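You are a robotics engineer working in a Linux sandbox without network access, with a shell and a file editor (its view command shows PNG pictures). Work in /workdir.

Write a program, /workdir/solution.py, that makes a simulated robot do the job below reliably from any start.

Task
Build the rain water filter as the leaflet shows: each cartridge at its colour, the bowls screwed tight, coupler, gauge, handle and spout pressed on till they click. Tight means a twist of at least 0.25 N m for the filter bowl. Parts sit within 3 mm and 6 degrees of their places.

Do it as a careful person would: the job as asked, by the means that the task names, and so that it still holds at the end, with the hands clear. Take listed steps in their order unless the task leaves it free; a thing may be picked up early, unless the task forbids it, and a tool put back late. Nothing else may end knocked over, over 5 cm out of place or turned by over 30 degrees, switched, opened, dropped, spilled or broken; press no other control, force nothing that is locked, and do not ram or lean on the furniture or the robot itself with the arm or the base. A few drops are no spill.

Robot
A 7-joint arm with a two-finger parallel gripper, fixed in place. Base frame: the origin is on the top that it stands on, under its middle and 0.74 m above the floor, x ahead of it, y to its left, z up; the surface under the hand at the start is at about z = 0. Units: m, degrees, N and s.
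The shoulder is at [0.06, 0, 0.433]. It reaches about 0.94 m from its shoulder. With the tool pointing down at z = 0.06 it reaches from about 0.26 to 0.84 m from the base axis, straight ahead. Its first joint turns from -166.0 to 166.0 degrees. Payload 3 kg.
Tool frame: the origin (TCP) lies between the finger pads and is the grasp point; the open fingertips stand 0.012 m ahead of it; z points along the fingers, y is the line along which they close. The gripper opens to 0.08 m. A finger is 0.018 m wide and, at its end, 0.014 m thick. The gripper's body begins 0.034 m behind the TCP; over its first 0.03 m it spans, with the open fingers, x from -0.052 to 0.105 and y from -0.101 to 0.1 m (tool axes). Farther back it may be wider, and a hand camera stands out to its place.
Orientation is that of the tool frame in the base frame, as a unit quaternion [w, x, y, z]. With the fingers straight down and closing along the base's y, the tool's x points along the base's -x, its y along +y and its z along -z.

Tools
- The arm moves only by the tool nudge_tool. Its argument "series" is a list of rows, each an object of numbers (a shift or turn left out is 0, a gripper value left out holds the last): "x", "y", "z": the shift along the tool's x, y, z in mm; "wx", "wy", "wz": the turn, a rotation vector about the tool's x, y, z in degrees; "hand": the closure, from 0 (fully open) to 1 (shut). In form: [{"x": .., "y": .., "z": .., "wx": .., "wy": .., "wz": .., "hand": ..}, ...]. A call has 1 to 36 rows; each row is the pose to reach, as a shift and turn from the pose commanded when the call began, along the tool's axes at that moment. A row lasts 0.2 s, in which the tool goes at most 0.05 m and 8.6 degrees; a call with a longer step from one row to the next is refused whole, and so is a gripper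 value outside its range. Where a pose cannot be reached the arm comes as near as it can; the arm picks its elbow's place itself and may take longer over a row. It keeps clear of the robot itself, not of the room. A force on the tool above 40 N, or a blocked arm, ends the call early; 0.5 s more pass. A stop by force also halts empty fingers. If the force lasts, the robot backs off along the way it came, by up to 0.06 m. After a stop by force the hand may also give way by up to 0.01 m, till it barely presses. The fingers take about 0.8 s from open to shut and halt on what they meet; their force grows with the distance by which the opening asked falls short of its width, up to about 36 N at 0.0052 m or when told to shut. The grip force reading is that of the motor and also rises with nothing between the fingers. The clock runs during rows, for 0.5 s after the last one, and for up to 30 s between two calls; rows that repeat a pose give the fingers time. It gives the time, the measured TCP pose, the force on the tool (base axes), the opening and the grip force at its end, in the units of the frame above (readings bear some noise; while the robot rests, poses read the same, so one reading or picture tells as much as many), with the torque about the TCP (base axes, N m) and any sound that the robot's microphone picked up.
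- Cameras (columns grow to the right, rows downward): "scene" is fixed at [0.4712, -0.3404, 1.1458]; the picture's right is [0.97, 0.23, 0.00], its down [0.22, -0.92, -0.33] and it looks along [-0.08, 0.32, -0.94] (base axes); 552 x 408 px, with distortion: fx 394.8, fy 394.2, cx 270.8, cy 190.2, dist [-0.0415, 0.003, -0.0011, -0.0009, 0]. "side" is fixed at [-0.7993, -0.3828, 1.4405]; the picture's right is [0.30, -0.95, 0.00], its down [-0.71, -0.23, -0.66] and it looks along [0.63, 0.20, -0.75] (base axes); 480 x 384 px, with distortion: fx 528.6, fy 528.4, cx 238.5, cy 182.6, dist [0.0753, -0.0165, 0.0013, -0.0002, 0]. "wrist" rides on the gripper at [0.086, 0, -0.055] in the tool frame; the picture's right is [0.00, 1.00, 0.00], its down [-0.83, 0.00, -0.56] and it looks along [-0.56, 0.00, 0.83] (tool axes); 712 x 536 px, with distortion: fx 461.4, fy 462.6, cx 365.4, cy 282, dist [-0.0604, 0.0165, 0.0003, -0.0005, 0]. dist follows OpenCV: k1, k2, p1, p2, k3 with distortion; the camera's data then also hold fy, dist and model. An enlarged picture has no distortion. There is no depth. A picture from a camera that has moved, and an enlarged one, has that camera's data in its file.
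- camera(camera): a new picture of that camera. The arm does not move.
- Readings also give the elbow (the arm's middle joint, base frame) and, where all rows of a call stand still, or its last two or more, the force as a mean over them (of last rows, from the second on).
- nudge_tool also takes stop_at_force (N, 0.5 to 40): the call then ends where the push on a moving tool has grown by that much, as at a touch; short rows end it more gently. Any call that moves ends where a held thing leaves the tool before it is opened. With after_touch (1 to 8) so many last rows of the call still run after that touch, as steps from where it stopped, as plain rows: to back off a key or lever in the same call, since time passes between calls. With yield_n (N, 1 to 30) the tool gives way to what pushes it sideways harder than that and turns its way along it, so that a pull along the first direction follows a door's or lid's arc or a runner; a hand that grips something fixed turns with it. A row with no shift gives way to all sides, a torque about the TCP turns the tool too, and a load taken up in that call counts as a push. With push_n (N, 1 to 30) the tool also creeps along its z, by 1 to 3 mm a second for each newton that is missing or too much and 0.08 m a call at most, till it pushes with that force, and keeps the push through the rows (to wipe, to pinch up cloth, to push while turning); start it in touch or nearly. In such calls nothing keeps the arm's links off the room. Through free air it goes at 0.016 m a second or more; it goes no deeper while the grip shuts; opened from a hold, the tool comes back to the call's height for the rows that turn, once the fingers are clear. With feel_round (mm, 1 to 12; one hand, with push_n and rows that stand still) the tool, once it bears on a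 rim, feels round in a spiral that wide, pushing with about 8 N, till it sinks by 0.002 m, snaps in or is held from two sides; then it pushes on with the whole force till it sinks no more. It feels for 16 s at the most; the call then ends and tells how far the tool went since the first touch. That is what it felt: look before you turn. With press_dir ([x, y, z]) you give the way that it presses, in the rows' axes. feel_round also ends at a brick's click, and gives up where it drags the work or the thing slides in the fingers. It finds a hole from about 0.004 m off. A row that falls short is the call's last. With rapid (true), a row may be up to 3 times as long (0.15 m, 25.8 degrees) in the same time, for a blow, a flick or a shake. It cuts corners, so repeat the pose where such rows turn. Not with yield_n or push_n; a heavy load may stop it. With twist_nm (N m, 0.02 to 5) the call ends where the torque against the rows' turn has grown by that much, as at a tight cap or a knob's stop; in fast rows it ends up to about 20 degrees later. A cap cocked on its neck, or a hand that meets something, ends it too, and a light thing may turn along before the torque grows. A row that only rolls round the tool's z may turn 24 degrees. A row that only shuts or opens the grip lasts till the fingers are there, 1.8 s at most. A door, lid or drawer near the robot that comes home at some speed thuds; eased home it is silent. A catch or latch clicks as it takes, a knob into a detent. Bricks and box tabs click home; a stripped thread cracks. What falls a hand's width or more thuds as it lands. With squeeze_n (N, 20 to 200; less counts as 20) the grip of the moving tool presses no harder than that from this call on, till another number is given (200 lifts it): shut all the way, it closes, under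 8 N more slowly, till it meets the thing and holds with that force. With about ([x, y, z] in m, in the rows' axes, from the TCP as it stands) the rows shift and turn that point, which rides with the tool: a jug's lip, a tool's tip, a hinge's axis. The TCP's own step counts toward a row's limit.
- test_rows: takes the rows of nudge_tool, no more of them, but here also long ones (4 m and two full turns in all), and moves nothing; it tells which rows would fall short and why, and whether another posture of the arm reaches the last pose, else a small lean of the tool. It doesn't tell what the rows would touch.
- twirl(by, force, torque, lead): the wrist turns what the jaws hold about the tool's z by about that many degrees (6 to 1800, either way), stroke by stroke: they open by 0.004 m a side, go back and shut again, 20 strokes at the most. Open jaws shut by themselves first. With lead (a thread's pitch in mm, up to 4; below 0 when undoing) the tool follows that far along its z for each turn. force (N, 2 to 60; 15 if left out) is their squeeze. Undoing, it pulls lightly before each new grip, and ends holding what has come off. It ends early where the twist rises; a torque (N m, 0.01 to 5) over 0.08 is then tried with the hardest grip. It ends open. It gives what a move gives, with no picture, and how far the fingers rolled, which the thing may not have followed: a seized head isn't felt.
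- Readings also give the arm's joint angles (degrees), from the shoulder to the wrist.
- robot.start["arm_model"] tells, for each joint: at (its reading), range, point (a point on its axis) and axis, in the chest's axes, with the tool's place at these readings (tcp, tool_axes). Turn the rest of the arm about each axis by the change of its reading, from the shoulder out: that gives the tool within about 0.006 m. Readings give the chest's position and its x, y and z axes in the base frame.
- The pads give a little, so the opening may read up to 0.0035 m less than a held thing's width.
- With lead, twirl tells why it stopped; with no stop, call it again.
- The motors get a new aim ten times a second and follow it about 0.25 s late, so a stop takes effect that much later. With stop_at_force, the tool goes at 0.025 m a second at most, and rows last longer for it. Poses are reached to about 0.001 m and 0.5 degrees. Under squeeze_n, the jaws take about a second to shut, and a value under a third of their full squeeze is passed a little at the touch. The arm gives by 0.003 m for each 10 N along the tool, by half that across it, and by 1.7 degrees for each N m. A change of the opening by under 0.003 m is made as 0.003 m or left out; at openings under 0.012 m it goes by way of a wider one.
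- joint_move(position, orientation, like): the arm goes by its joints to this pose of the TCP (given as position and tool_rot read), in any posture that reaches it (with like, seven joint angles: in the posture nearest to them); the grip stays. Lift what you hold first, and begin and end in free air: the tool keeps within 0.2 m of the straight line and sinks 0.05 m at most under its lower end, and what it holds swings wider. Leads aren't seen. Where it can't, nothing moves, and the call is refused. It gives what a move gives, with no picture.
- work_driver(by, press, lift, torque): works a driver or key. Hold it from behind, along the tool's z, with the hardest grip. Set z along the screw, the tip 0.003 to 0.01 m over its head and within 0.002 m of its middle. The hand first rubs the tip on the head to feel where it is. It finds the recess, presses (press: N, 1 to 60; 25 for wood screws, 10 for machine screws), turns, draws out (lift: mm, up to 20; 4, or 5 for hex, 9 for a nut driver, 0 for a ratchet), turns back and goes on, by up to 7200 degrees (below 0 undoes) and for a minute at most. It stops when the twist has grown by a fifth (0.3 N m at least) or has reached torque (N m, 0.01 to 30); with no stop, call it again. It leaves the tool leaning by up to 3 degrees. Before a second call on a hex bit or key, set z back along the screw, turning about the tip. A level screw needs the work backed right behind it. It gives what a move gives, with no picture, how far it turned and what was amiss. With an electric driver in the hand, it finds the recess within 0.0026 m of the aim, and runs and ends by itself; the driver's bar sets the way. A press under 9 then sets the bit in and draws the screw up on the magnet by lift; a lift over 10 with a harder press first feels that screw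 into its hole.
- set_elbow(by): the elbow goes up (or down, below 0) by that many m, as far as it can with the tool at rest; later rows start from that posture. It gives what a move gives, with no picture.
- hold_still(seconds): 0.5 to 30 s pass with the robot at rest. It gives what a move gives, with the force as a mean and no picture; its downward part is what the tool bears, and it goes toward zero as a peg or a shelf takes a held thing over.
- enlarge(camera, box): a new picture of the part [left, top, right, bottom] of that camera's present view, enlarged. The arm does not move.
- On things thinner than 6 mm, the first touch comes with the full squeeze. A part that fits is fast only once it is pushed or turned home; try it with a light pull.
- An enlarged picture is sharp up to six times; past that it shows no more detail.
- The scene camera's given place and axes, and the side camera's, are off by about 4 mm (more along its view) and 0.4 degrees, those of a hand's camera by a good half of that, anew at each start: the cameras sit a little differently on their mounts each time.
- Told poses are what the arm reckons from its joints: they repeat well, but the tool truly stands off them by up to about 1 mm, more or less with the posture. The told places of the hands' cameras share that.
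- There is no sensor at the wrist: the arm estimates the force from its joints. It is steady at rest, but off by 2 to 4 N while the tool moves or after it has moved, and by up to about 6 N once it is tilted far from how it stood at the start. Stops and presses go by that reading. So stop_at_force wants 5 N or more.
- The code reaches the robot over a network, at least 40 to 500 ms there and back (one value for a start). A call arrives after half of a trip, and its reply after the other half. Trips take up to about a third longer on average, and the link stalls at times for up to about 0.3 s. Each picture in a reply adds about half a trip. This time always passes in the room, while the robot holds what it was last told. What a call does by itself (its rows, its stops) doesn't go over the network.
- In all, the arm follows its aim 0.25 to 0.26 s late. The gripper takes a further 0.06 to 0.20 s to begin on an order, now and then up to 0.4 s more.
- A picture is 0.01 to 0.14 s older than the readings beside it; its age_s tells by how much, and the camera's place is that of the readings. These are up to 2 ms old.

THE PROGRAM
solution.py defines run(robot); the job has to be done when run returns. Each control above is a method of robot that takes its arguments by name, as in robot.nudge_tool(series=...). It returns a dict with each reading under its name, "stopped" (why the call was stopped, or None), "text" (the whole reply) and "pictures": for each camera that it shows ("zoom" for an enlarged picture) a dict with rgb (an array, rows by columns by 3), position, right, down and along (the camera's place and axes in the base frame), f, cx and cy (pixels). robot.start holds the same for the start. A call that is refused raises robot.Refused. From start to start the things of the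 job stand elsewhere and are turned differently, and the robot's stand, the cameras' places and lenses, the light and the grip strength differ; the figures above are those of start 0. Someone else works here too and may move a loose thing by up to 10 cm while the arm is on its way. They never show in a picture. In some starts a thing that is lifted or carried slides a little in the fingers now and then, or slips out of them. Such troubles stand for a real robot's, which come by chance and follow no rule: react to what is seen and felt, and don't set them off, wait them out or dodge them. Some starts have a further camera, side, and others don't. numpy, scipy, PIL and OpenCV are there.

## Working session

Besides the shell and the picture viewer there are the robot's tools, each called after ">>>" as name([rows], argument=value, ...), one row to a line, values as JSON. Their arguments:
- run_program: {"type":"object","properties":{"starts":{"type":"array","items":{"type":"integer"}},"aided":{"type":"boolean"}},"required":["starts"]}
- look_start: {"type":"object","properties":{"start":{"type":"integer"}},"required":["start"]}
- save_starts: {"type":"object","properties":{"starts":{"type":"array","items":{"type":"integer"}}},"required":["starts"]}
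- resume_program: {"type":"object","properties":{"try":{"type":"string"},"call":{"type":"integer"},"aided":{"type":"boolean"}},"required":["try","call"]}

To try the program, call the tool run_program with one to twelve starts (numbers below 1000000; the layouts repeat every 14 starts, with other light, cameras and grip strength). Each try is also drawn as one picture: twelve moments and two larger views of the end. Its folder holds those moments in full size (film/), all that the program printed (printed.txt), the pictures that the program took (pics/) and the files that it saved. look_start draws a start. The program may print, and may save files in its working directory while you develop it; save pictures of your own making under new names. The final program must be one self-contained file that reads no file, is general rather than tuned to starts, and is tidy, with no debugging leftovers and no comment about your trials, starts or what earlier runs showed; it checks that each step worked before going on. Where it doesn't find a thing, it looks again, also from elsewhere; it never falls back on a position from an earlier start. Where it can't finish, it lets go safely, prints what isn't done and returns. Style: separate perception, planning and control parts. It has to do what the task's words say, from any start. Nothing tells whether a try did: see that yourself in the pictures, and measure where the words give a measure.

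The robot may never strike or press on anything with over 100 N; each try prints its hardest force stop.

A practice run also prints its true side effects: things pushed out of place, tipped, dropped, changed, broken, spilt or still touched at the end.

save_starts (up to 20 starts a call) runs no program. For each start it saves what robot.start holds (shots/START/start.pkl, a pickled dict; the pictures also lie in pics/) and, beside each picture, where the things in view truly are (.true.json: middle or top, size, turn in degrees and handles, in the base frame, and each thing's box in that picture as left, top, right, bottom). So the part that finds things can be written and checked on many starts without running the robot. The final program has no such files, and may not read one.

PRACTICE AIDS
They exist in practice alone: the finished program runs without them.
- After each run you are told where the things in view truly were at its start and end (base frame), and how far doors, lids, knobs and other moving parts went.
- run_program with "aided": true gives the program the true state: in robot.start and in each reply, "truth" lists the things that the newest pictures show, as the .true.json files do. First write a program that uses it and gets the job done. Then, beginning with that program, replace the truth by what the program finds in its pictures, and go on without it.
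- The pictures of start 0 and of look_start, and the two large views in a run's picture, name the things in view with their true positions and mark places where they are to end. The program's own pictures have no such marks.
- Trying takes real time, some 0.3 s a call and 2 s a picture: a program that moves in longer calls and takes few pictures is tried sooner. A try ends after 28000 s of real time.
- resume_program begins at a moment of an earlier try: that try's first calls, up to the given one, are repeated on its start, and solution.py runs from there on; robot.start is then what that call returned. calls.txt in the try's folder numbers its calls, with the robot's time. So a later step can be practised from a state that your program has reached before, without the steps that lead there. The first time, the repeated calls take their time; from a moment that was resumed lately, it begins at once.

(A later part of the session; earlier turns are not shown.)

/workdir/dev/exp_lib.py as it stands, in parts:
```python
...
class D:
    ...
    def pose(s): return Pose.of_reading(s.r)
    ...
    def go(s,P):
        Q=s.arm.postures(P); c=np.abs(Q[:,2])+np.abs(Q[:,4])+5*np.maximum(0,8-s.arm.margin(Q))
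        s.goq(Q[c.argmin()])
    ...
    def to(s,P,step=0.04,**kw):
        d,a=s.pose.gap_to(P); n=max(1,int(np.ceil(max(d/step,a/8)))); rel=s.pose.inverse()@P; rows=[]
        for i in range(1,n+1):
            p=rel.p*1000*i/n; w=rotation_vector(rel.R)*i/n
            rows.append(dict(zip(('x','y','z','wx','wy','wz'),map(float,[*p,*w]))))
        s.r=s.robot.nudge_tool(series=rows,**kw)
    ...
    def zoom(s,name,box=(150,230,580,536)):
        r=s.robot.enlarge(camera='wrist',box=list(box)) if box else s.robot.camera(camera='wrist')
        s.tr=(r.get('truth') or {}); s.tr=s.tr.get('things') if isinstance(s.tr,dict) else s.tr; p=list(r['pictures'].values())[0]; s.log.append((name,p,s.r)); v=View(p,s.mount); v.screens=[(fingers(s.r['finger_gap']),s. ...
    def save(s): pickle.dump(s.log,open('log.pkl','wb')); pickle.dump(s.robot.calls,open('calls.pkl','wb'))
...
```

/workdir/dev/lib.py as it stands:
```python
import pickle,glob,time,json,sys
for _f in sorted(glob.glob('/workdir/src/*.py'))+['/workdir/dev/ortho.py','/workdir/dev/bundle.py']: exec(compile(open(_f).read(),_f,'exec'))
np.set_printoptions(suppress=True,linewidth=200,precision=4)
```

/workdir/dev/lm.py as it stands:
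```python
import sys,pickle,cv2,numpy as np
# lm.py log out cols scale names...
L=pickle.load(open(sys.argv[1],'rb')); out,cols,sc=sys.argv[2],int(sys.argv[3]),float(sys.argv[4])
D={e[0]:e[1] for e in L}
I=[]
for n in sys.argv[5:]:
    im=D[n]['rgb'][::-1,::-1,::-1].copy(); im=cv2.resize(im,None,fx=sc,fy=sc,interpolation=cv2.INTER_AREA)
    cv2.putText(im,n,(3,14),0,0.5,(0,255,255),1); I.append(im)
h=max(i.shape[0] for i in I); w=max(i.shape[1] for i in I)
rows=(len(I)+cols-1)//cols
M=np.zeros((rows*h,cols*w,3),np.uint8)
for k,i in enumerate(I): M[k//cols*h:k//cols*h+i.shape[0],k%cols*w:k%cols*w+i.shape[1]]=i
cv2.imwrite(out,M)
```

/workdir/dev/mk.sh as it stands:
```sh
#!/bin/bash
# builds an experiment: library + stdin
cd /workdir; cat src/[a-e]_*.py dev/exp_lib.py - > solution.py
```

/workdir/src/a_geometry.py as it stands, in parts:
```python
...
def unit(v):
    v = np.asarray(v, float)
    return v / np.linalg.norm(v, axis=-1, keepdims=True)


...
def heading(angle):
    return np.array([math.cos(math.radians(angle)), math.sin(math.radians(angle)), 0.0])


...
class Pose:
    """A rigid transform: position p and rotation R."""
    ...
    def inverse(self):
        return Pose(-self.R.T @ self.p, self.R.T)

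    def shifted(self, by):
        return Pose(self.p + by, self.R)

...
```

View /tmp/m0.png

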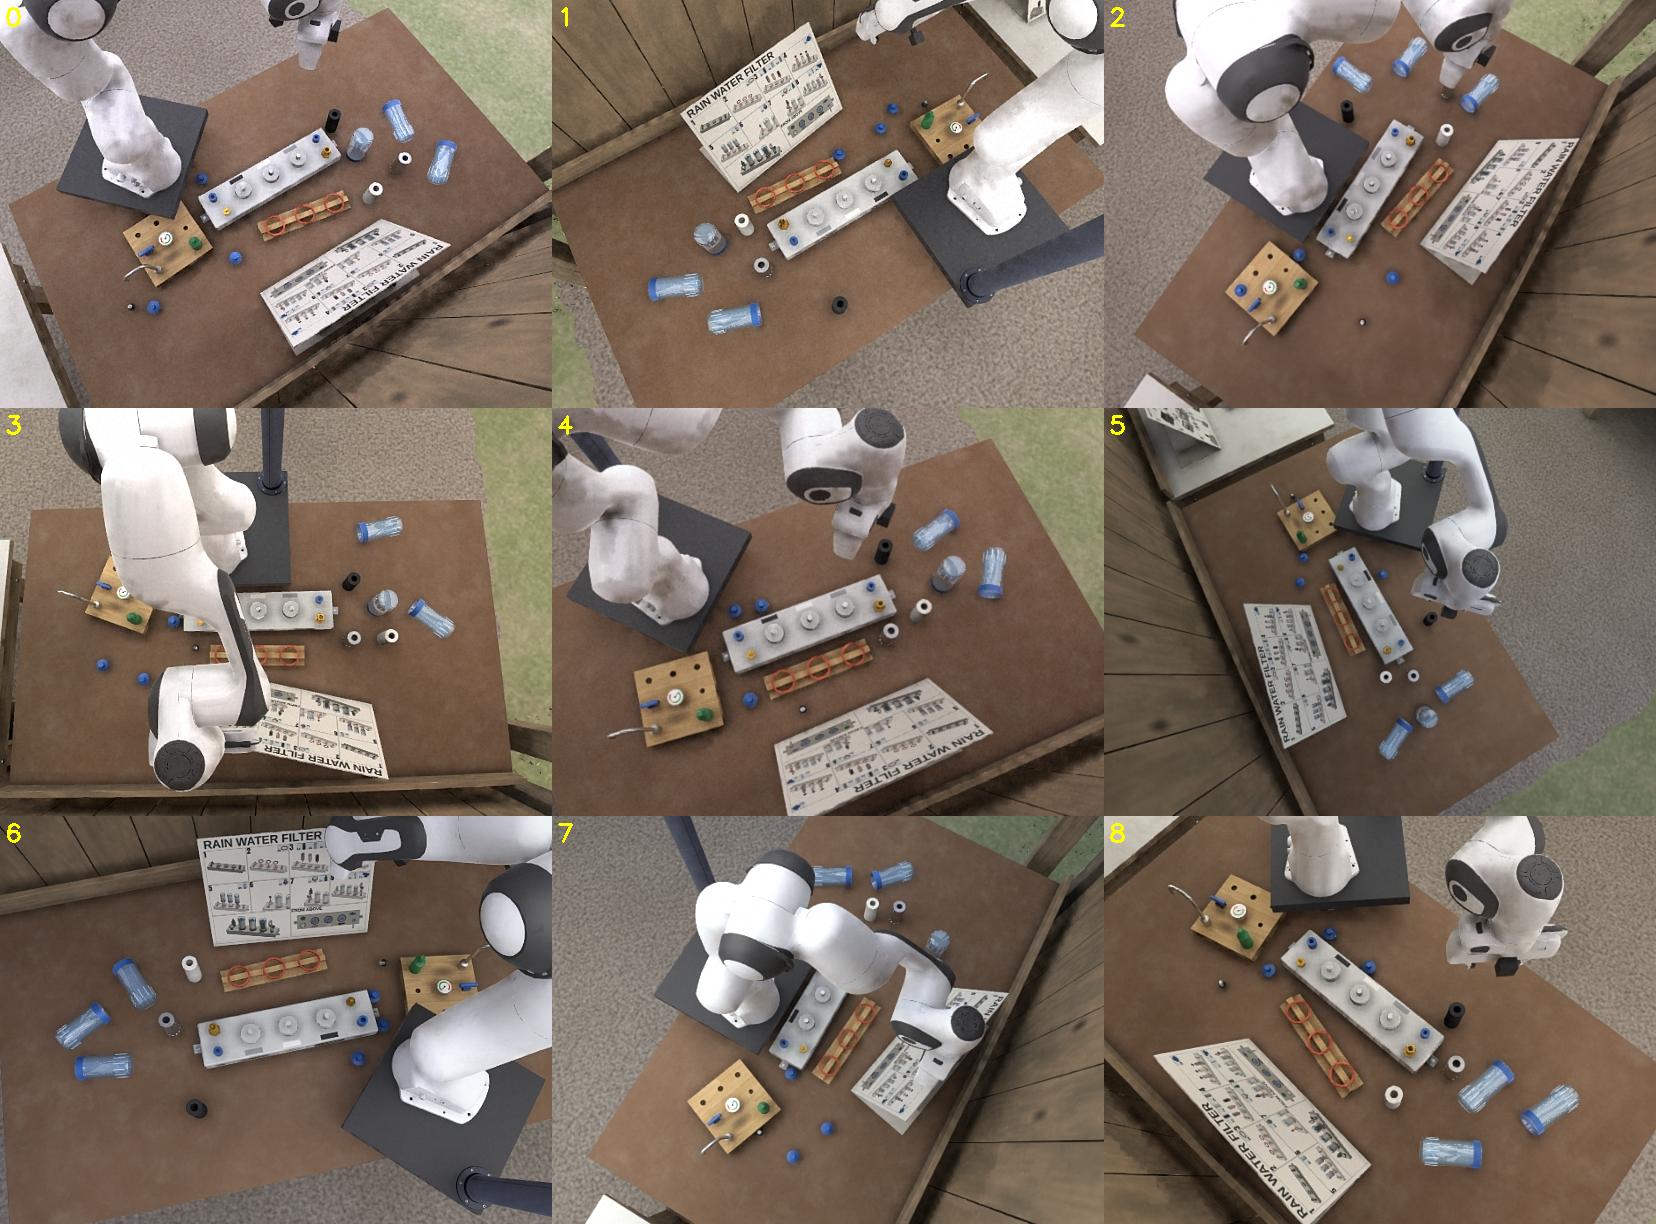

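View /tmp/m1.png

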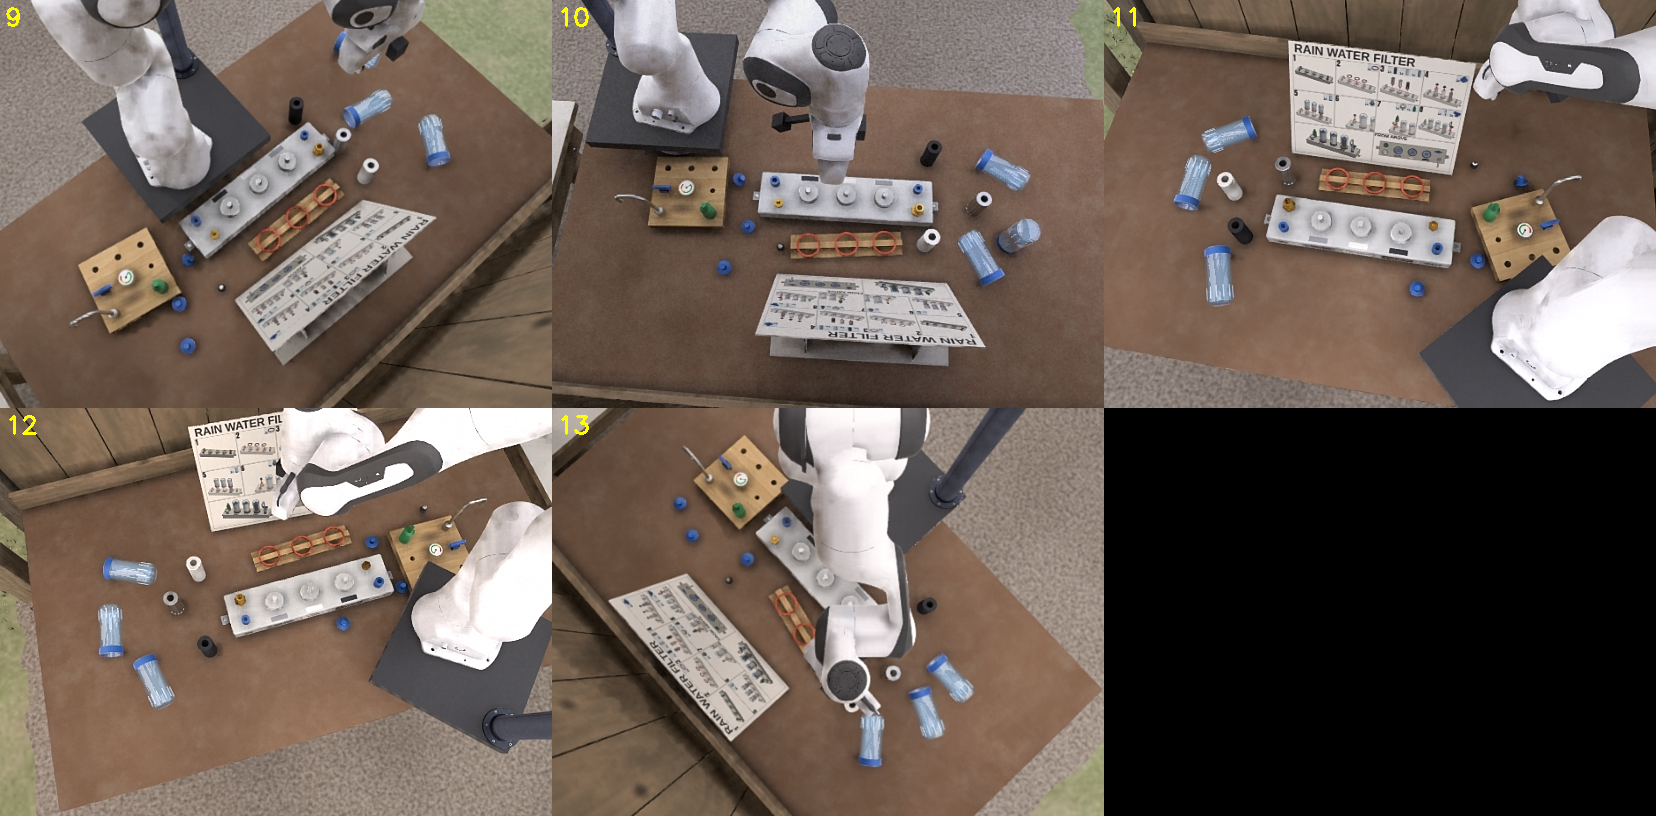

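View /workdir/shots/6/pics/000_wrist.png

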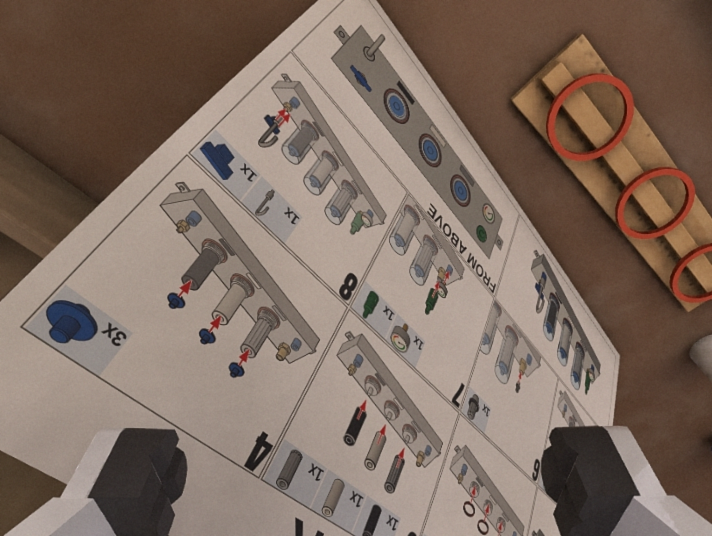

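```bash
cd /workdir && python3 - <<'E'
exec(open('dev/lib.py').read())
for i in range(14):
    s=pickle.load(open(f'shots/{i}/start.pkl','rb')); T={}
    for f in glob.glob(f'shots/{i}/pics/*.true.json'):
        for t in json.load(open(f))['things']: T[(t['name'],tuple(t['centre']))]=t
    P=np.array([t['centre'] for t in T.values()]); d=P[:,:2]-[.06,0]
    b=np.degrees(np.arctan2(d[:,1],d[:,0])); r=np.hypot(*d.T)
    w=s['pictures']['wrist']
    print(i,len(T),'bearing',b.min().round(),b.max().round(),'r',r.min().round(2),r.max().round(2),s['position'],list(s['pictures']),w['rgb'].shape,round(w['f']),round(w['cx']),round(w['cy']))
E
```

```text
0 16 bearing -85.0 32.0 r 0.11 0.86 [0.4287, 0.3052, 0.3607] ['scene', 'wrist', 'side'] (536, 712, 3) 461 365 282
1 16 bearing -41.0 99.0 r 0.2 0.85 [0.4773, 0.0275, 0.2929] ['scene', 'wrist', 'side'] (536, 712, 3) 461 365 282
2 16 bearing -90.0 103.0 r 0.18 0.64 [0.284, 0.417, 0.3636] ['scene', 'wrist', 'side'] (536, 712, 3) 461 365 282
3 16 bearing -78.0 101.0 r 0.22 0.67 [0.5199, 0.0248, 0.3685] ['scene', 'wrist', 'side'] (536, 712, 3) 461 365 282
4 16 bearing -80.0 41.0 r 0.12 0.82 [0.4313, 0.2222, 0.3696] ['scene', 'wrist', 'side'] (536, 712, 3) 461 365 282
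5 16 bearing -87.0 43.0 r 0.21 0.79 [0.3838, 0.2964, 0.3493] ['scene', 'wrist', 'side'] (536, 712, 3) 461 365 282
6 16 bearing -92.0 43.0 r 0.14 0.83 [0.434, -0.2726, 0.2941] ['scene', 'wrist', 'side'] (536, 712, 3) 461 365 282
7 16 bearing -78.0 92.0 r 0.22 0.6 [0.5519, 0.0729, 0.283] ['scene', 'wrist', 'side'] (536, 712, 3) 461 365 282
8 16 bearing -84.0 38.0 r 0.13 0.79 [0.4192, 0.3416, 0.2874] ['scene', 'wrist', 'side'] (536, 712, 3) 461 365 282
9 16 bearing -71.0 88.0 r 0.23 0.67 [0.2357, 0.4285, 0.3465] ['scene', 'wrist', 'side'] (536, 712, 3) 461 365 282
10 16 bearing -105.0 -8.0 r 0.22 0.88 [0.4339, -0.2169, 0.3632] ['scene', 'wrist', 'side'] (536, 712, 3) 461 365 282
11 16 bearing -59.0 44.0 r 0.17 0.85 [0.4345, -0.2157, 0.3433] ['scene', 'wrist', 'side'] (536, 712, 3) 461 365 282
12 16 bearing -83.0 41.0 r 0.13 0.83 [0.4836, -0.0373, 0.2967] ['scene', 'wrist', 'side'] (536, 712, 3) 461 365 282
13 16 bearing -65.0 89.0 r 0.27 0.62 [0.3581, 0.327, 0.2729] ['scene', 'wrist', 'side'] (536, 712, 3) 461 365 282
```

```bash
cd /workdir && cat >> dev/exp_lib.py <<'E'
CAMERA=Pose((0.086,0,-0.055),np.column_stack([Y,unit([-0.827,0,-0.562]),unit([-0.562,0,0.827])]))
def survey_pose(b,r=.42,z=.68,lean=7):
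    out=heading(b); along=-Z*math.cos(math.radians(lean))+out*math.sin(math.radians(lean)); dn=unit(-out-along*(along@-out))
    return Pose(np.array([.06,0,z])+r*out,np.column_stack([np.cross(dn,along),dn,along]))@CAMERA.inverse()
E
dev/mk.sh <<'E'
def run(robot):
    d=D(robot); d.to(d.pose.shifted([0,0,.12])); T={}
    for b in (-100,-60,-20,20,60,100):
        d.go(survey_pose(b)); d.zoom('b%d'%b,None); T[b]=d.tr
    d.save(); pickle.dump(T,open('truth.pkl','wb')); print(d.r['joint angles'])
E
```

```text
(no output)
```

>>> run_program(starts=[14,15,16,17], aided=true)

```text
start 14: the program crashed; ended at 9 s after 9 calls; force stops 0; side effects: none; picture: runs/017_start14/film.png
truly, at the start (base frame, m): bowl seal middle [0.58, 0.041, 0.018], turned -145.0 degrees; mesh cartridge middle [0.751, 0.2, 0.045], turned -179.0 degrees; cartridge plug middle [0.172, 0.025, 0.014], turned -131.0 degrees; bowl seal middle [0.502, -0.013, 0.018], turned -145.0 degrees; sediment cartridge middle [0.682, 0.086, 0.045], turned -41.0 degrees; cartridge plug middle [0.335, -0.185, 0.014], turned -76.0 degrees; bowl seal middle [0.424, -0.068, 0.018], turned -145.0 degrees; carbon cartridge middle [0.525, 0.295, 0.045], turned -40.0 degrees; cartridge plug middle [0.15, -0.37, 0.014], turned -161.0 degrees; inlet strainer middle [0.091, -0.385, 0.014], turned -139.0 degrees; filter bowl middle [0.616, 0.222, 0.065], turned -173.0 degrees; filter bowl middle [0.732, 0.352, 0.029], turned -59.0 degrees; filter bowl middle [0.881, 0.241, 0.029], turned -100.0 degrees; hose coupler middle [0.221, -0.177, 0.062], turned -131.0 degrees; pressure gauge middle [0.133, -0.183, 0.028], turned -131.0 degrees; tap handle middle [0.093, -0.23, 0.041], turned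 -131.0 degrees
truly, at the end (base frame, m): bowl seal middle [0.58, 0.041, 0.018], turned -145.0 degrees; mesh cartridge middle [0.751, 0.2, 0.045], turned -179.0 degrees; cartridge plug middle [0.172, 0.025, 0.014], turned -131.0 degrees; bowl seal middle [0.502, -0.013, 0.018], turned -145.0 degrees; sediment cartridge middle [0.682, 0.086, 0.045], turned -41.0 degrees; cartridge plug middle [0.335, -0.185, 0.014], turned -76.0 degrees; bowl seal middle [0.424, -0.068, 0.018], turned -145.0 degrees; carbon cartridge middle [0.525, 0.295, 0.045], turned -40.0 degrees; cartridge plug middle [0.15, -0.37, 0.014], turned -161.0 degrees; inlet strainer middle [0.091, -0.385, 0.014], turned -139.0 degrees; filter bowl middle [0.616, 0.222, 0.065], turned -173.0 degrees; filter bowl middle [0.732, 0.352, 0.029], turned -59.0 degrees; filter bowl middle [0.881, 0.241, 0.029], turned -100.0 degrees; hose coupler middle [0.221, -0.177, 0.062], turned -131.0 degrees; pressure gauge middle [0.133, -0.183, 0.028], turned -131.0 degrees; tap handle middle [0.093, -0.23, 0.041], turned -131.0 degrees
n call
           ~~~~~~~~~~~~^^
Refused: it found no way there; nothing moved

During handling of the above exception, another exception occurred:

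Traceback (most recent call last):
  File "solution.py", line 666, in goq
    try: s.r=s.robot.joint_move(position=P.p.tolist(),orientation=P.quaternion(),like=list(map(float,q)))
             ~~~~~~~~~~~~~~~~~~^^^^^^^^^^^^^^^^^^^^^^^^^^^^^^^^^^^^^^^^^^^^^^^^^^^^^^^^^^^^^^^^^^^^^^^^^^
  File "solution.py", line 708, in f
    r=getattr(s.robot,name)(**kw); s.calls.append((name,kw,{k:v for k,v in r.items() if k not in('pictures','truth')}))
Refused: it found no way there; nothing moved

During handling of the above exception, another exception occurred:

Traceback (most recent call last):
  File "solution.py", line 719, in run
    d.go(survey_pose(b)); d.zoom('b%d'%b,None); T[b]=d.tr
    ~~~~^^^^^^^^^^^^^^^^
  File "solution.py", line 663, in go
    s.goq(Q[c.argmin()])
    ~~~~~^^^^^^^^^^^^^^^
  File "solution.py", line 671, in goq
    s.goq((q0+q)/2,depth+1); s.goq(q,depth+1)
                             ~~~~~^^^^^^^^^^^
  File "solution.py", line 671, in goq
    s.goq((q0+q)/2,depth+1); s.goq(q,depth+1)
    ~~~~~^^^^^^^^^^^^^^^^^^
  File "solution.py", line 671, in goq
    s.goq((q0+q)/2,depth+1); s.goq(q,depth+1)
                             ~~~~~^^^^^^^^^^^
  File "solution.py", line 666, in goq
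    try: s.r=s.robot.joint_move(position=P.p.tolist(),orientation=P.quaternion(),like=list(map(float,q)))
             ~~~~~~~~~~~~~~~~~~^^^^^^^^^^^^^^^^^^^^^^^^^^^^^^^^^^^^^^^^^^^^^^^^^^^^^^^^^^^^^^^^^^^^^^^^^^
  File "solution.py", line 708, in f
    r=getattr(s.robot,name)(**kw); s.calls.append((name,kw,{k:v for k,v in r.items() if k not in('pictures','truth')}))
Refused: it found no way there; nothing moved

start 15: the program crashed; ended at 12 s after 9 calls; force stops 0; side effects: none; picture: runs/017_start15/film.png
truly, at the start (base frame, m): bowl seal middle [0.349, 0.503, 0.018], turned -94.0 degrees; mesh cartridge middle [0.167, 0.605, 0.045], turned -71.0 degrees; cartridge plug middle [0.355, 0.248, 0.014], turned -13.0 degrees; bowl seal middle [0.342, 0.408, 0.018], turned -94.0 degrees; sediment cartridge middle [0.298, 0.592, 0.045], turned -62.0 degrees; cartridge plug middle [0.363, 0.091, 0.014], turned 152.0 degrees; bowl seal middle [0.334, 0.313, 0.018], turned -94.0 degrees; carbon cartridge middle [-0.02, 0.485, 0.045], turned -132.0 degrees; cartridge plug middle [0.402, 0.019, 0.014], turned 93.0 degrees; inlet strainer middle [0.361, -0.076, 0.014], turned -115.0 degrees; filter bowl middle [0.094, 0.733, 0.029], turned 69.0 degrees; filter bowl middle [0.246, 0.826, 0.029], turned -115.0 degrees; filter bowl middle [0.304, 0.687, 0.065], turned -68.0 degrees; hose coupler middle [0.296, -0.029, 0.062], turned -90.0 degrees; pressure gauge middle [0.234, -0.09, 0.028], turned -90.0 degrees; tap handle middle [0.234, -0.152, 0.041], turned -90.0 degrees
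truly, at the end (base frame, m): bowl seal middle [0.349, 0.503, 0.018], turned -94.0 degrees; mesh cartridge middle [0.167, 0.605, 0.045], turned -71.0 degrees; cartridge plug middle [0.355, 0.248, 0.014], turned -13.0 degrees; bowl seal middle [0.342, 0.408, 0.018], turned -94.0 degrees; sediment cartridge middle [0.298, 0.592, 0.045], turned -62.0 degrees; cartridge plug middle [0.363, 0.091, 0.014], turned 152.0 degrees; bowl seal middle [0.334, 0.313, 0.018], turned -94.0 degrees; carbon cartridge middle [-0.02, 0.485, 0.045], turned -132.0 degrees; cartridge plug middle [0.402, 0.019, 0.014], turned 93.0 degrees; inlet strainer middle [0.361, -0.076, 0.014], turned -115.0 degrees; filter bowl middle [0.094, 0.733, 0.029], turned 69.0 degrees; filter bowl middle [0.246, 0.826, 0.029], turned -115.0 degrees; filter bowl middle [0.304, 0.687, 0.065], turned -68.0 degrees; hose coupler middle [0.296, -0.029, 0.062], turned -90.0 degrees; pressure gauge middle [0.234, -0.09, 0.028], turned -90.0 degrees; tap handle middle [0.234, -0.152, 0.041], turned -90.0 degrees
n call
           ~~~~~~~~~~~~^^
Refused: it found no way there; nothing moved

During handling of the above exception, another exception occurred:

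Traceback (most recent call last):
  File "solution.py", line 666, in goq
    try: s.r=s.robot.joint_move(position=P.p.tolist(),orientation=P.quaternion(),like=list(map(float,q)))
             ~~~~~~~~~~~~~~~~~~^^^^^^^^^^^^^^^^^^^^^^^^^^^^^^^^^^^^^^^^^^^^^^^^^^^^^^^^^^^^^^^^^^^^^^^^^^
  File "solution.py", line 708, in f
    r=getattr(s.robot,name)(**kw); s.calls.append((name,kw,{k:v for k,v in r.items() if k not in('pictures','truth')}))
Refused: it found no way there; nothing moved

During handling of the above exception, another exception occurred:

Traceback (most recent call last):
  File "solution.py", line 719, in run
    d.go(survey_pose(b)); d.zoom('b%d'%b,None); T[b]=d.tr
    ~~~~^^^^^^^^^^^^^^^^
  File "solution.py", line 663, in go
    s.goq(Q[c.argmin()])
    ~~~~~^^^^^^^^^^^^^^^
  File "solution.py", line 671, in goq
    s.goq((q0+q)/2,depth+1); s.goq(q,depth+1)
                             ~~~~~^^^^^^^^^^^
  File "solution.py", line 671, in goq
    s.goq((q0+q)/2,depth+1); s.goq(q,depth+1)
    ~~~~~^^^^^^^^^^^^^^^^^^
  File "solution.py", line 671, in goq
    s.goq((q0+q)/2,depth+1); s.goq(q,depth+1)
                             ~~~~~^^^^^^^^^^^
  File "solution.py", line 666, in goq
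    try: s.r=s.robot.joint_move(position=P.p.tolist(),orientation=P.quaternion(),like=list(map(float,q)))
             ~~~~~~~~~~~~~~~~~~^^^^^^^^^^^^^^^^^^^^^^^^^^^^^^^^^^^^^^^^^^^^^^^^^^^^^^^^^^^^^^^^^^^^^^^^^^
  File "solution.py", line 708, in f
    r=getattr(s.robot,name)(**kw); s.calls.append((name,kw,{k:v for k,v in r.items() if k not in('pictures','truth')}))
Refused: it found no way there; nothing moved

start 16: the program crashed; ended at 9 s after 9 calls; force stops 0; side effects: none; picture: runs/017_start16/film.png
truly, at the start (base frame, m): bowl seal middle [0.364, 0.267, 0.018], turned -100.0 degrees; mesh cartridge middle [0.254, 0.526, 0.045], turned -7.0 degrees; cartridge plug middle [0.141, -0.165, 0.014], turned -84.0 degrees; bowl seal middle [0.348, 0.173, 0.018], turned -100.0 degrees; sediment cartridge middle [0.321, 0.373, 0.045], turned 5.0 degrees; cartridge plug middle [0.408, -0.076, 0.014], turned 98.0 degrees; bowl seal middle [0.332, 0.08, 0.018], turned -100.0 degrees; carbon cartridge middle [0.026, 0.282, 0.045], turned -175.0 degrees; cartridge plug middle [0.059, -0.336, 0.029], turned -97.0 degrees; inlet strainer middle [0.4, -0.227, 0.014], turned 30.0 degrees; filter bowl middle [-0.033, 0.404, 0.029], turned -8.0 degrees; filter bowl middle [0.089, 0.565, 0.029], turned 86.0 degrees; filter bowl middle [0.346, 0.571, 0.029], turned 78.0 degrees; hose coupler middle [0.197, -0.228, 0.062], turned -97.0 degrees; pressure gauge middle [0.128, -0.282, 0.028], turned -97.0 degrees; tap handle middle [0.12, -0.344, 0.041], turned -97.0 degrees
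truly, at the end (base frame, m): bowl seal middle [0.364, 0.267, 0.018], turned -100.0 degrees; mesh cartridge middle [0.254, 0.526, 0.045], turned -7.0 degrees; cartridge plug middle [0.141, -0.165, 0.014], turned -84.0 degrees; bowl seal middle [0.348, 0.173, 0.018], turned -100.0 degrees; sediment cartridge middle [0.321, 0.373, 0.045], turned 5.0 degrees; cartridge plug middle [0.408, -0.076, 0.014], turned 98.0 degrees; bowl seal middle [0.332, 0.08, 0.018], turned -100.0 degrees; carbon cartridge middle [0.026, 0.282, 0.045], turned -175.0 degrees; cartridge plug middle [0.059, -0.336, 0.029], turned -97.0 degrees; inlet strainer middle [0.4, -0.227, 0.014], turned 30.0 degrees; filter bowl middle [-0.033, 0.404, 0.029], turned -8.0 degrees; filter bowl middle [0.089, 0.565, 0.029], turned 86.0 degrees; filter bowl middle [0.346, 0.571, 0.029], turned 78.0 degrees; hose coupler middle [0.197, -0.228, 0.062], turned -97.0 degrees; pressure gauge middle [0.128, -0.282, 0.028], turned -97.0 degrees; tap handle middle [0.12, -0.344, 0.041], turned -97.0 degrees
n call
           ~~~~~~~~~~~~^^
Refused: it found no way there; nothing moved

During handling of the above exception, another exception occurred:

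Traceback (most recent call last):
  File "solution.py", line 666, in goq
    try: s.r=s.robot.joint_move(position=P.p.tolist(),orientation=P.quaternion(),like=list(map(float,q)))
             ~~~~~~~~~~~~~~~~~~^^^^^^^^^^^^^^^^^^^^^^^^^^^^^^^^^^^^^^^^^^^^^^^^^^^^^^^^^^^^^^^^^^^^^^^^^^
  File "solution.py", line 708, in f
    r=getattr(s.robot,name)(**kw); s.calls.append((name,kw,{k:v for k,v in r.items() if k not in('pictures','truth')}))
Refused: it found no way there; nothing moved

During handling of the above exception, another exception occurred:

Traceback (most recent call last):
  File "solution.py", line 719, in run
    d.go(survey_pose(b)); d.zoom('b%d'%b,None); T[b]=d.tr
    ~~~~^^^^^^^^^^^^^^^^
  File "solution.py", line 663, in go
    s.goq(Q[c.argmin()])
    ~~~~~^^^^^^^^^^^^^^^
  File "solution.py", line 671, in goq
    s.goq((q0+q)/2,depth+1); s.goq(q,depth+1)
                             ~~~~~^^^^^^^^^^^
  File "solution.py", line 671, in goq
    s.goq((q0+q)/2,depth+1); s.goq(q,depth+1)
    ~~~~~^^^^^^^^^^^^^^^^^^
  File "solution.py", line 671, in goq
    s.goq((q0+q)/2,depth+1); s.goq(q,depth+1)
                             ~~~~~^^^^^^^^^^^
  File "solution.py", line 666, in goq
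    try: s.r=s.robot.joint_move(position=P.p.tolist(),orientation=P.quaternion(),like=list(map(float,q)))
             ~~~~~~~~~~~~~~~~~~^^^^^^^^^^^^^^^^^^^^^^^^^^^^^^^^^^^^^^^^^^^^^^^^^^^^^^^^^^^^^^^^^^^^^^^^^^
  File "solution.py", line 708, in f
    r=getattr(s.robot,name)(**kw); s.calls.append((name,kw,{k:v for k,v in r.items() if k not in('pictures','truth')}))
Refused: it found no way there; nothing moved

start 17: the program crashed; ended at 9 s after 9 calls; force stops 0; side effects: none; picture: runs/017_start17/film.png
truly, at the start (base frame, m): bowl seal middle [0.347, 0.209, 0.018], turned -92.0 degrees; mesh cartridge middle [0.306, 0.388, 0.045], turned 124.0 degrees; cartridge plug middle [0.237, -0.136, 0.014], turned 172.0 degrees; bowl seal middle [0.344, 0.114, 0.018], turned -92.0 degrees; sediment cartridge middle [0.303, 0.494, 0.045], turned -170.0 degrees; cartridge plug middle [0.407, -0.221, 0.014], turned -176.0 degrees; bowl seal middle [0.341, 0.019, 0.018], turned -92.0 degrees; carbon cartridge middle [0.136, 0.398, 0.045], turned 122.0 degrees; cartridge plug middle [0.363, -0.344, 0.014], turned -120.0 degrees; inlet strainer middle [0.318, -0.068, 0.014], turned 28.0 degrees; filter bowl middle [-0.034, 0.501, 0.029], turned 101.0 degrees; filter bowl middle [0.206, 0.481, 0.065], turned -69.0 degrees; filter bowl middle [0.251, 0.637, 0.029], turned 51.0 degrees; hose coupler middle [0.231, -0.242, 0.062], turned -111.0 degrees; pressure gauge middle [0.151, -0.279, 0.028], turned -111.0 degrees; tap handle middle [0.13, -0.337, 0.041], turned -111.0 degrees
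truly, at the end (base frame, m): bowl seal middle [0.347, 0.209, 0.018], turned -92.0 degrees; mesh cartridge middle [0.306, 0.388, 0.045], turned 124.0 degrees; cartridge plug middle [0.237, -0.136, 0.014], turned 172.0 degrees; bowl seal middle [0.344, 0.114, 0.018], turned -92.0 degrees; sediment cartridge middle [0.303, 0.494, 0.045], turned -170.0 degrees; cartridge plug middle [0.407, -0.221, 0.014], turned -176.0 degrees; bowl seal middle [0.341, 0.019, 0.018], turned -92.0 degrees; carbon cartridge middle [0.136, 0.398, 0.045], turned 122.0 degrees; cartridge plug middle [0.363, -0.344, 0.014], turned -120.0 degrees; inlet strainer middle [0.318, -0.068, 0.014], turned 28.0 degrees; filter bowl middle [-0.034, 0.501, 0.029], turned 101.0 degrees; filter bowl middle [0.206, 0.481, 0.065], turned -69.0 degrees; filter bowl middle [0.251, 0.637, 0.029], turned 51.0 degrees; hose coupler middle [0.231, -0.242, 0.062], turned -111.0 degrees; pressure gauge middle [0.151, -0.279, 0.028], turned -111.0 degrees; tap handle middle [0.13, -0.337, 0.041], turned -111.0 degrees
n call
           ~~~~~~~~~~~~^^
Refused: it found no way there; nothing moved

During handling of the above exception, another exception occurred:

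Traceback (most recent call last):
  File "solution.py", line 666, in goq
    try: s.r=s.robot.joint_move(position=P.p.tolist(),orientation=P.quaternion(),like=list(map(float,q)))
             ~~~~~~~~~~~~~~~~~~^^^^^^^^^^^^^^^^^^^^^^^^^^^^^^^^^^^^^^^^^^^^^^^^^^^^^^^^^^^^^^^^^^^^^^^^^^
  File "solution.py", line 708, in f
    r=getattr(s.robot,name)(**kw); s.calls.append((name,kw,{k:v for k,v in r.items() if k not in('pictures','truth')}))
Refused: it found no way there; nothing moved

During handling of the above exception, another exception occurred:

Traceback (most recent call last):
  File "solution.py", line 719, in run
    d.go(survey_pose(b)); d.zoom('b%d'%b,None); T[b]=d.tr
    ~~~~^^^^^^^^^^^^^^^^
  File "solution.py", line 663, in go
    s.goq(Q[c.argmin()])
    ~~~~~^^^^^^^^^^^^^^^
  File "solution.py", line 671, in goq
    s.goq((q0+q)/2,depth+1); s.goq(q,depth+1)
                             ~~~~~^^^^^^^^^^^
  File "solution.py", line 671, in goq
    s.goq((q0+q)/2,depth+1); s.goq(q,depth+1)
    ~~~~~^^^^^^^^^^^^^^^^^^
  File "solution.py", line 671, in goq
    s.goq((q0+q)/2,depth+1); s.goq(q,depth+1)
                             ~~~~~^^^^^^^^^^^
  File "solution.py", line 666, in goq
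    try: s.r=s.robot.joint_move(position=P.p.tolist(),orientation=P.quaternion(),like=list(map(float,q)))
             ~~~~~~~~~~~~~~~~~~^^^^^^^^^^^^^^^^^^^^^^^^^^^^^^^^^^^^^^^^^^^^^^^^^^^^^^^^^^^^^^^^^^^^^^^^^^
  File "solution.py", line 708, in f
    r=getattr(s.robot,name)(**kw); s.calls.append((name,kw,{k:v for k,v in r.items() if k not in('pictures','truth')}))
Refused: it found no way there; nothing moved
```

```bash
cd /workdir; ls runs; python3 dev/lm.py runs/017_start14/log.pkl /tmp/m.png 3 0.75 b-100 b-60 b-20 b20 b60 b100
```

```text
002_start6
003_start4
004_start4
005_start4
006_start4
007_start4
008_start4
009_start4
010_start4
011_start4
012_start4
013_start4
014_start4
015_start4
016_start4
017_start14
017_start15
017_start16
017_start17Traceback (most recent call last):
  File "/workdir/dev/lm.py", line 3, in <module>
    L=pickle.load(open(sys.argv[1],'rb')); out,cols,sc=sys.argv[2],int(sys.argv[3]),float(sys.argv[4])
                  ~~~~^^^^^^^^^^^^^^^^^^
FileNotFoundError: [Errno 2] No such file or directory: 'runs/017_start14/log.pkl'
```

View /tmp/m.png

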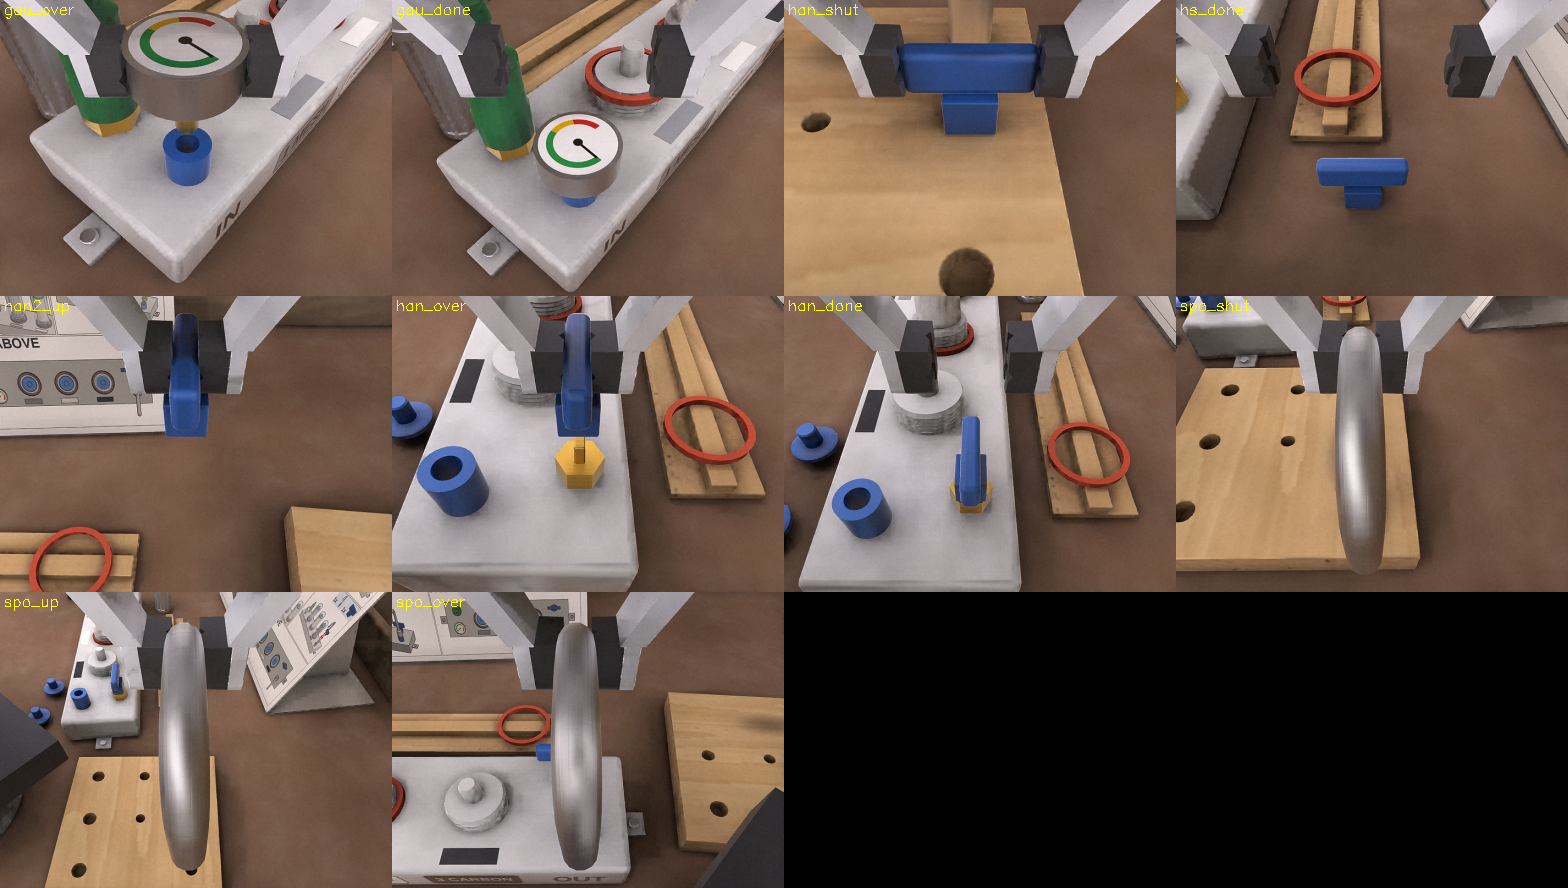

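```bash
cd /workdir; for s in 14 15; do grep refused runs/017_start$s/printed.txt | grep -v raise; cat runs/017_start$s/calls.txt; done; python3 - <<'E'
exec(open('dev/lib.py').read())
s=pickle.load(open('shots/0/start.pkl','rb')); print({k:v for k,v in s['arm_model'].items() if k in('range','at')}); print(s['text'][-600:])
E
```

```text
refused it found no way there; nothing moved [ -95.5  -53.3   -4.   156.5   -6.6   35.8 -175.4] [ -59.1  -53.2   -0.9  156.6   -1.4   35.4 -179. ] z 0.581 0.581 0.582
refused it found no way there; nothing moved [ -77.2  -53.4   -2.4  156.7   -4.    35.4 -177.3] [ -59.1  -53.2   -0.9  156.6   -1.4   35.4 -179. ] z 0.582 0.582 0.582
refused it found no way there; nothing moved [ -77.2  -53.4   -2.4  156.7   -4.    35.4 -177.3] [ -68.1  -53.3   -1.6  156.6   -2.7   35.4 -178.2] z 0.582 0.582 0.582
refused it found no way there; nothing moved [ -70.1  -53.5   -4.3  156.6   -7.    35.6 -175. ] [ -68.1  -53.3   -1.6  156.6   -2.7   35.4 -178.2] z 0.582 0.582 0.582
1 1.2 s nudge_tool
2 6.6 s joint_move
3 6.7 s camera
4 8.2 s joint_move
5 9.2 s joint_move
refused it found no way there; nothing moved [ -95.4  -53.3   -4.2  156.4   -6.5   35.8 -175.4] [ -59.1  -53.2   -0.9  156.6   -1.4   35.4 -179. ] z 0.582 0.582 0.582
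refused it found no way there; nothing moved [ -77.4  -53.2   -2.4  156.6   -3.9   35.4 -177.1] [ -59.1  -53.2   -0.9  156.6   -1.4   35.4 -179. ] z 0.582 0.582 0.582
refused it found no way there; nothing moved [ -77.4  -53.2   -2.4  156.6   -3.9   35.4 -177.1] [ -68.2  -53.2   -1.6  156.6   -2.6   35.4 -178. ] z 0.582 0.582 0.582
refused it found no way there; nothing moved [ -70.4  -53.3   -4.2  156.6   -6.8   35.5 -175. ] [ -68.2  -53.2   -1.6  156.6   -2.6   35.4 -178. ] z 0.581 0.581 0.582
1 1.2 s nudge_tool
2 8.6 s joint_move
3 8.7 s camera
4 10.2 s joint_move
5 11.5 s joint_move
{'at': [36.53, -6.53, 3.07, 137.35, 0.47, 49.16, 39.29], 'range': [[-164.0, 164.0], [-99.0, 99.0], [-164.0, 164.0], [6.0, 174.0], [-164.0, 164.0], [-33.0, 179.0], [-209.0, 119.0]]}
time_s: 0.0
position: [0.4287, 0.3052, 0.3607]
tool_rot: [0.0, 0.0, 1.0, 0.0]
ft_force: [0.0, 0.0, 0.0]
torque: [0.0, 0.0, 0.0]
finger_gap: 0.08
grip_force: 0.1
joint angles: [36.5, -6.5, 3.1, 137.3, 0.5, 49.2, 39.3]
elbow: [0.0941, 0.031, 0.7562]
chest position: [0.0001, -0.0, 0.4329]
chest axes: [[1.0, 0.0002, 0.0], [-0.0002, 1.0, 0.0], [0.0, 0.0, 1.0]]
```

```bash
cd /workdir && sed -i 's/def survey_pose(b,r=.42,z=.68,lean=7)/def survey_pose(b,r=.54,z=.68,lean=-4)/' dev/exp_lib.py && dev/mk.sh <<'E'
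def run(robot):
    d=D(robot); d.to(d.pose.shifted([0,0,.12])); T={}
    try:
        for b in (-100,-60,-20,20,60,100):
            d.go(survey_pose(b)); d.zoom('b%d'%b,None); T[b]=d.tr
    except robot.Refused: print('REFUSED')
    d.save(); pickle.dump(T,open('truth.pkl','wb')); print(d.r['joint angles'])
E
```

```text
(no output)
```

>>> run_program(starts=[14], aided=true)

```text
start 14: the program ran to its end; ended at 17 s after 13 calls; force stops 0; side effects: none; picture: runs/018_start14/film.png
truly, at the start (base frame, m): bowl seal middle [0.58, 0.041, 0.018], turned -145.0 degrees; mesh cartridge middle [0.751, 0.2, 0.045], turned -179.0 degrees; cartridge plug middle [0.172, 0.025, 0.014], turned -131.0 degrees; bowl seal middle [0.502, -0.013, 0.018], turned -145.0 degrees; sediment cartridge middle [0.682, 0.086, 0.045], turned -41.0 degrees; cartridge plug middle [0.335, -0.185, 0.014], turned -76.0 degrees; bowl seal middle [0.424, -0.068, 0.018], turned -145.0 degrees; carbon cartridge middle [0.525, 0.295, 0.045], turned -40.0 degrees; cartridge plug middle [0.15, -0.37, 0.014], turned -161.0 degrees; inlet strainer middle [0.091, -0.385, 0.014], turned -139.0 degrees; filter bowl middle [0.616, 0.222, 0.065], turned -173.0 degrees; filter bowl middle [0.732, 0.352, 0.029], turned -59.0 degrees; filter bowl middle [0.881, 0.241, 0.029], turned -100.0 degrees; hose coupler middle [0.221, -0.177, 0.062], turned -131.0 degrees; pressure gauge middle [0.133, -0.183, 0.028], turned -131.0 degrees; tap handle middle [0.093, -0.23, 0.041], turned -131.0 degrees
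truly, at the end (base frame, m): bowl seal middle [0.58, 0.041, 0.018], turned -145.0 degrees; mesh cartridge middle [0.751, 0.2, 0.045], turned -179.0 degrees; cartridge plug middle [0.172, 0.025, 0.014], turned -131.0 degrees; bowl seal middle [0.502, -0.013, 0.018], turned -145.0 degrees; sediment cartridge middle [0.682, 0.086, 0.045], turned -41.0 degrees; cartridge plug middle [0.335, -0.185, 0.014], turned -76.0 degrees; bowl seal middle [0.424, -0.068, 0.018], turned -145.0 degrees; carbon cartridge middle [0.525, 0.295, 0.045], turned -40.0 degrees; cartridge plug middle [0.15, -0.37, 0.014], turned -161.0 degrees; inlet strainer middle [0.091, -0.385, 0.014], turned -139.0 degrees; filter bowl middle [0.616, 0.222, 0.065], turned -173.0 degrees; filter bowl middle [0.732, 0.352, 0.029], turned -59.0 degrees; filter bowl middle [0.881, 0.241, 0.029], turned -100.0 degrees; hose coupler middle [0.221, -0.177, 0.062], turned -131.0 degrees; pressure gauge middle [0.133, -0.183, 0.028], turned -131.0 degrees; tap handle middle [0.093, -0.23, 0.041], turned -131.0 degrees
[101.6, -28.6, -1.3, 134.4, -1.8, 44.0, -178.6]
```

```bash
cd /workdir; python3 dev/lm.py runs/018_start14/log.pkl /tmp/m.png 3 0.75 b-100 b-60 b-20 b20 b60 b100
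```

```text
(no output)
```

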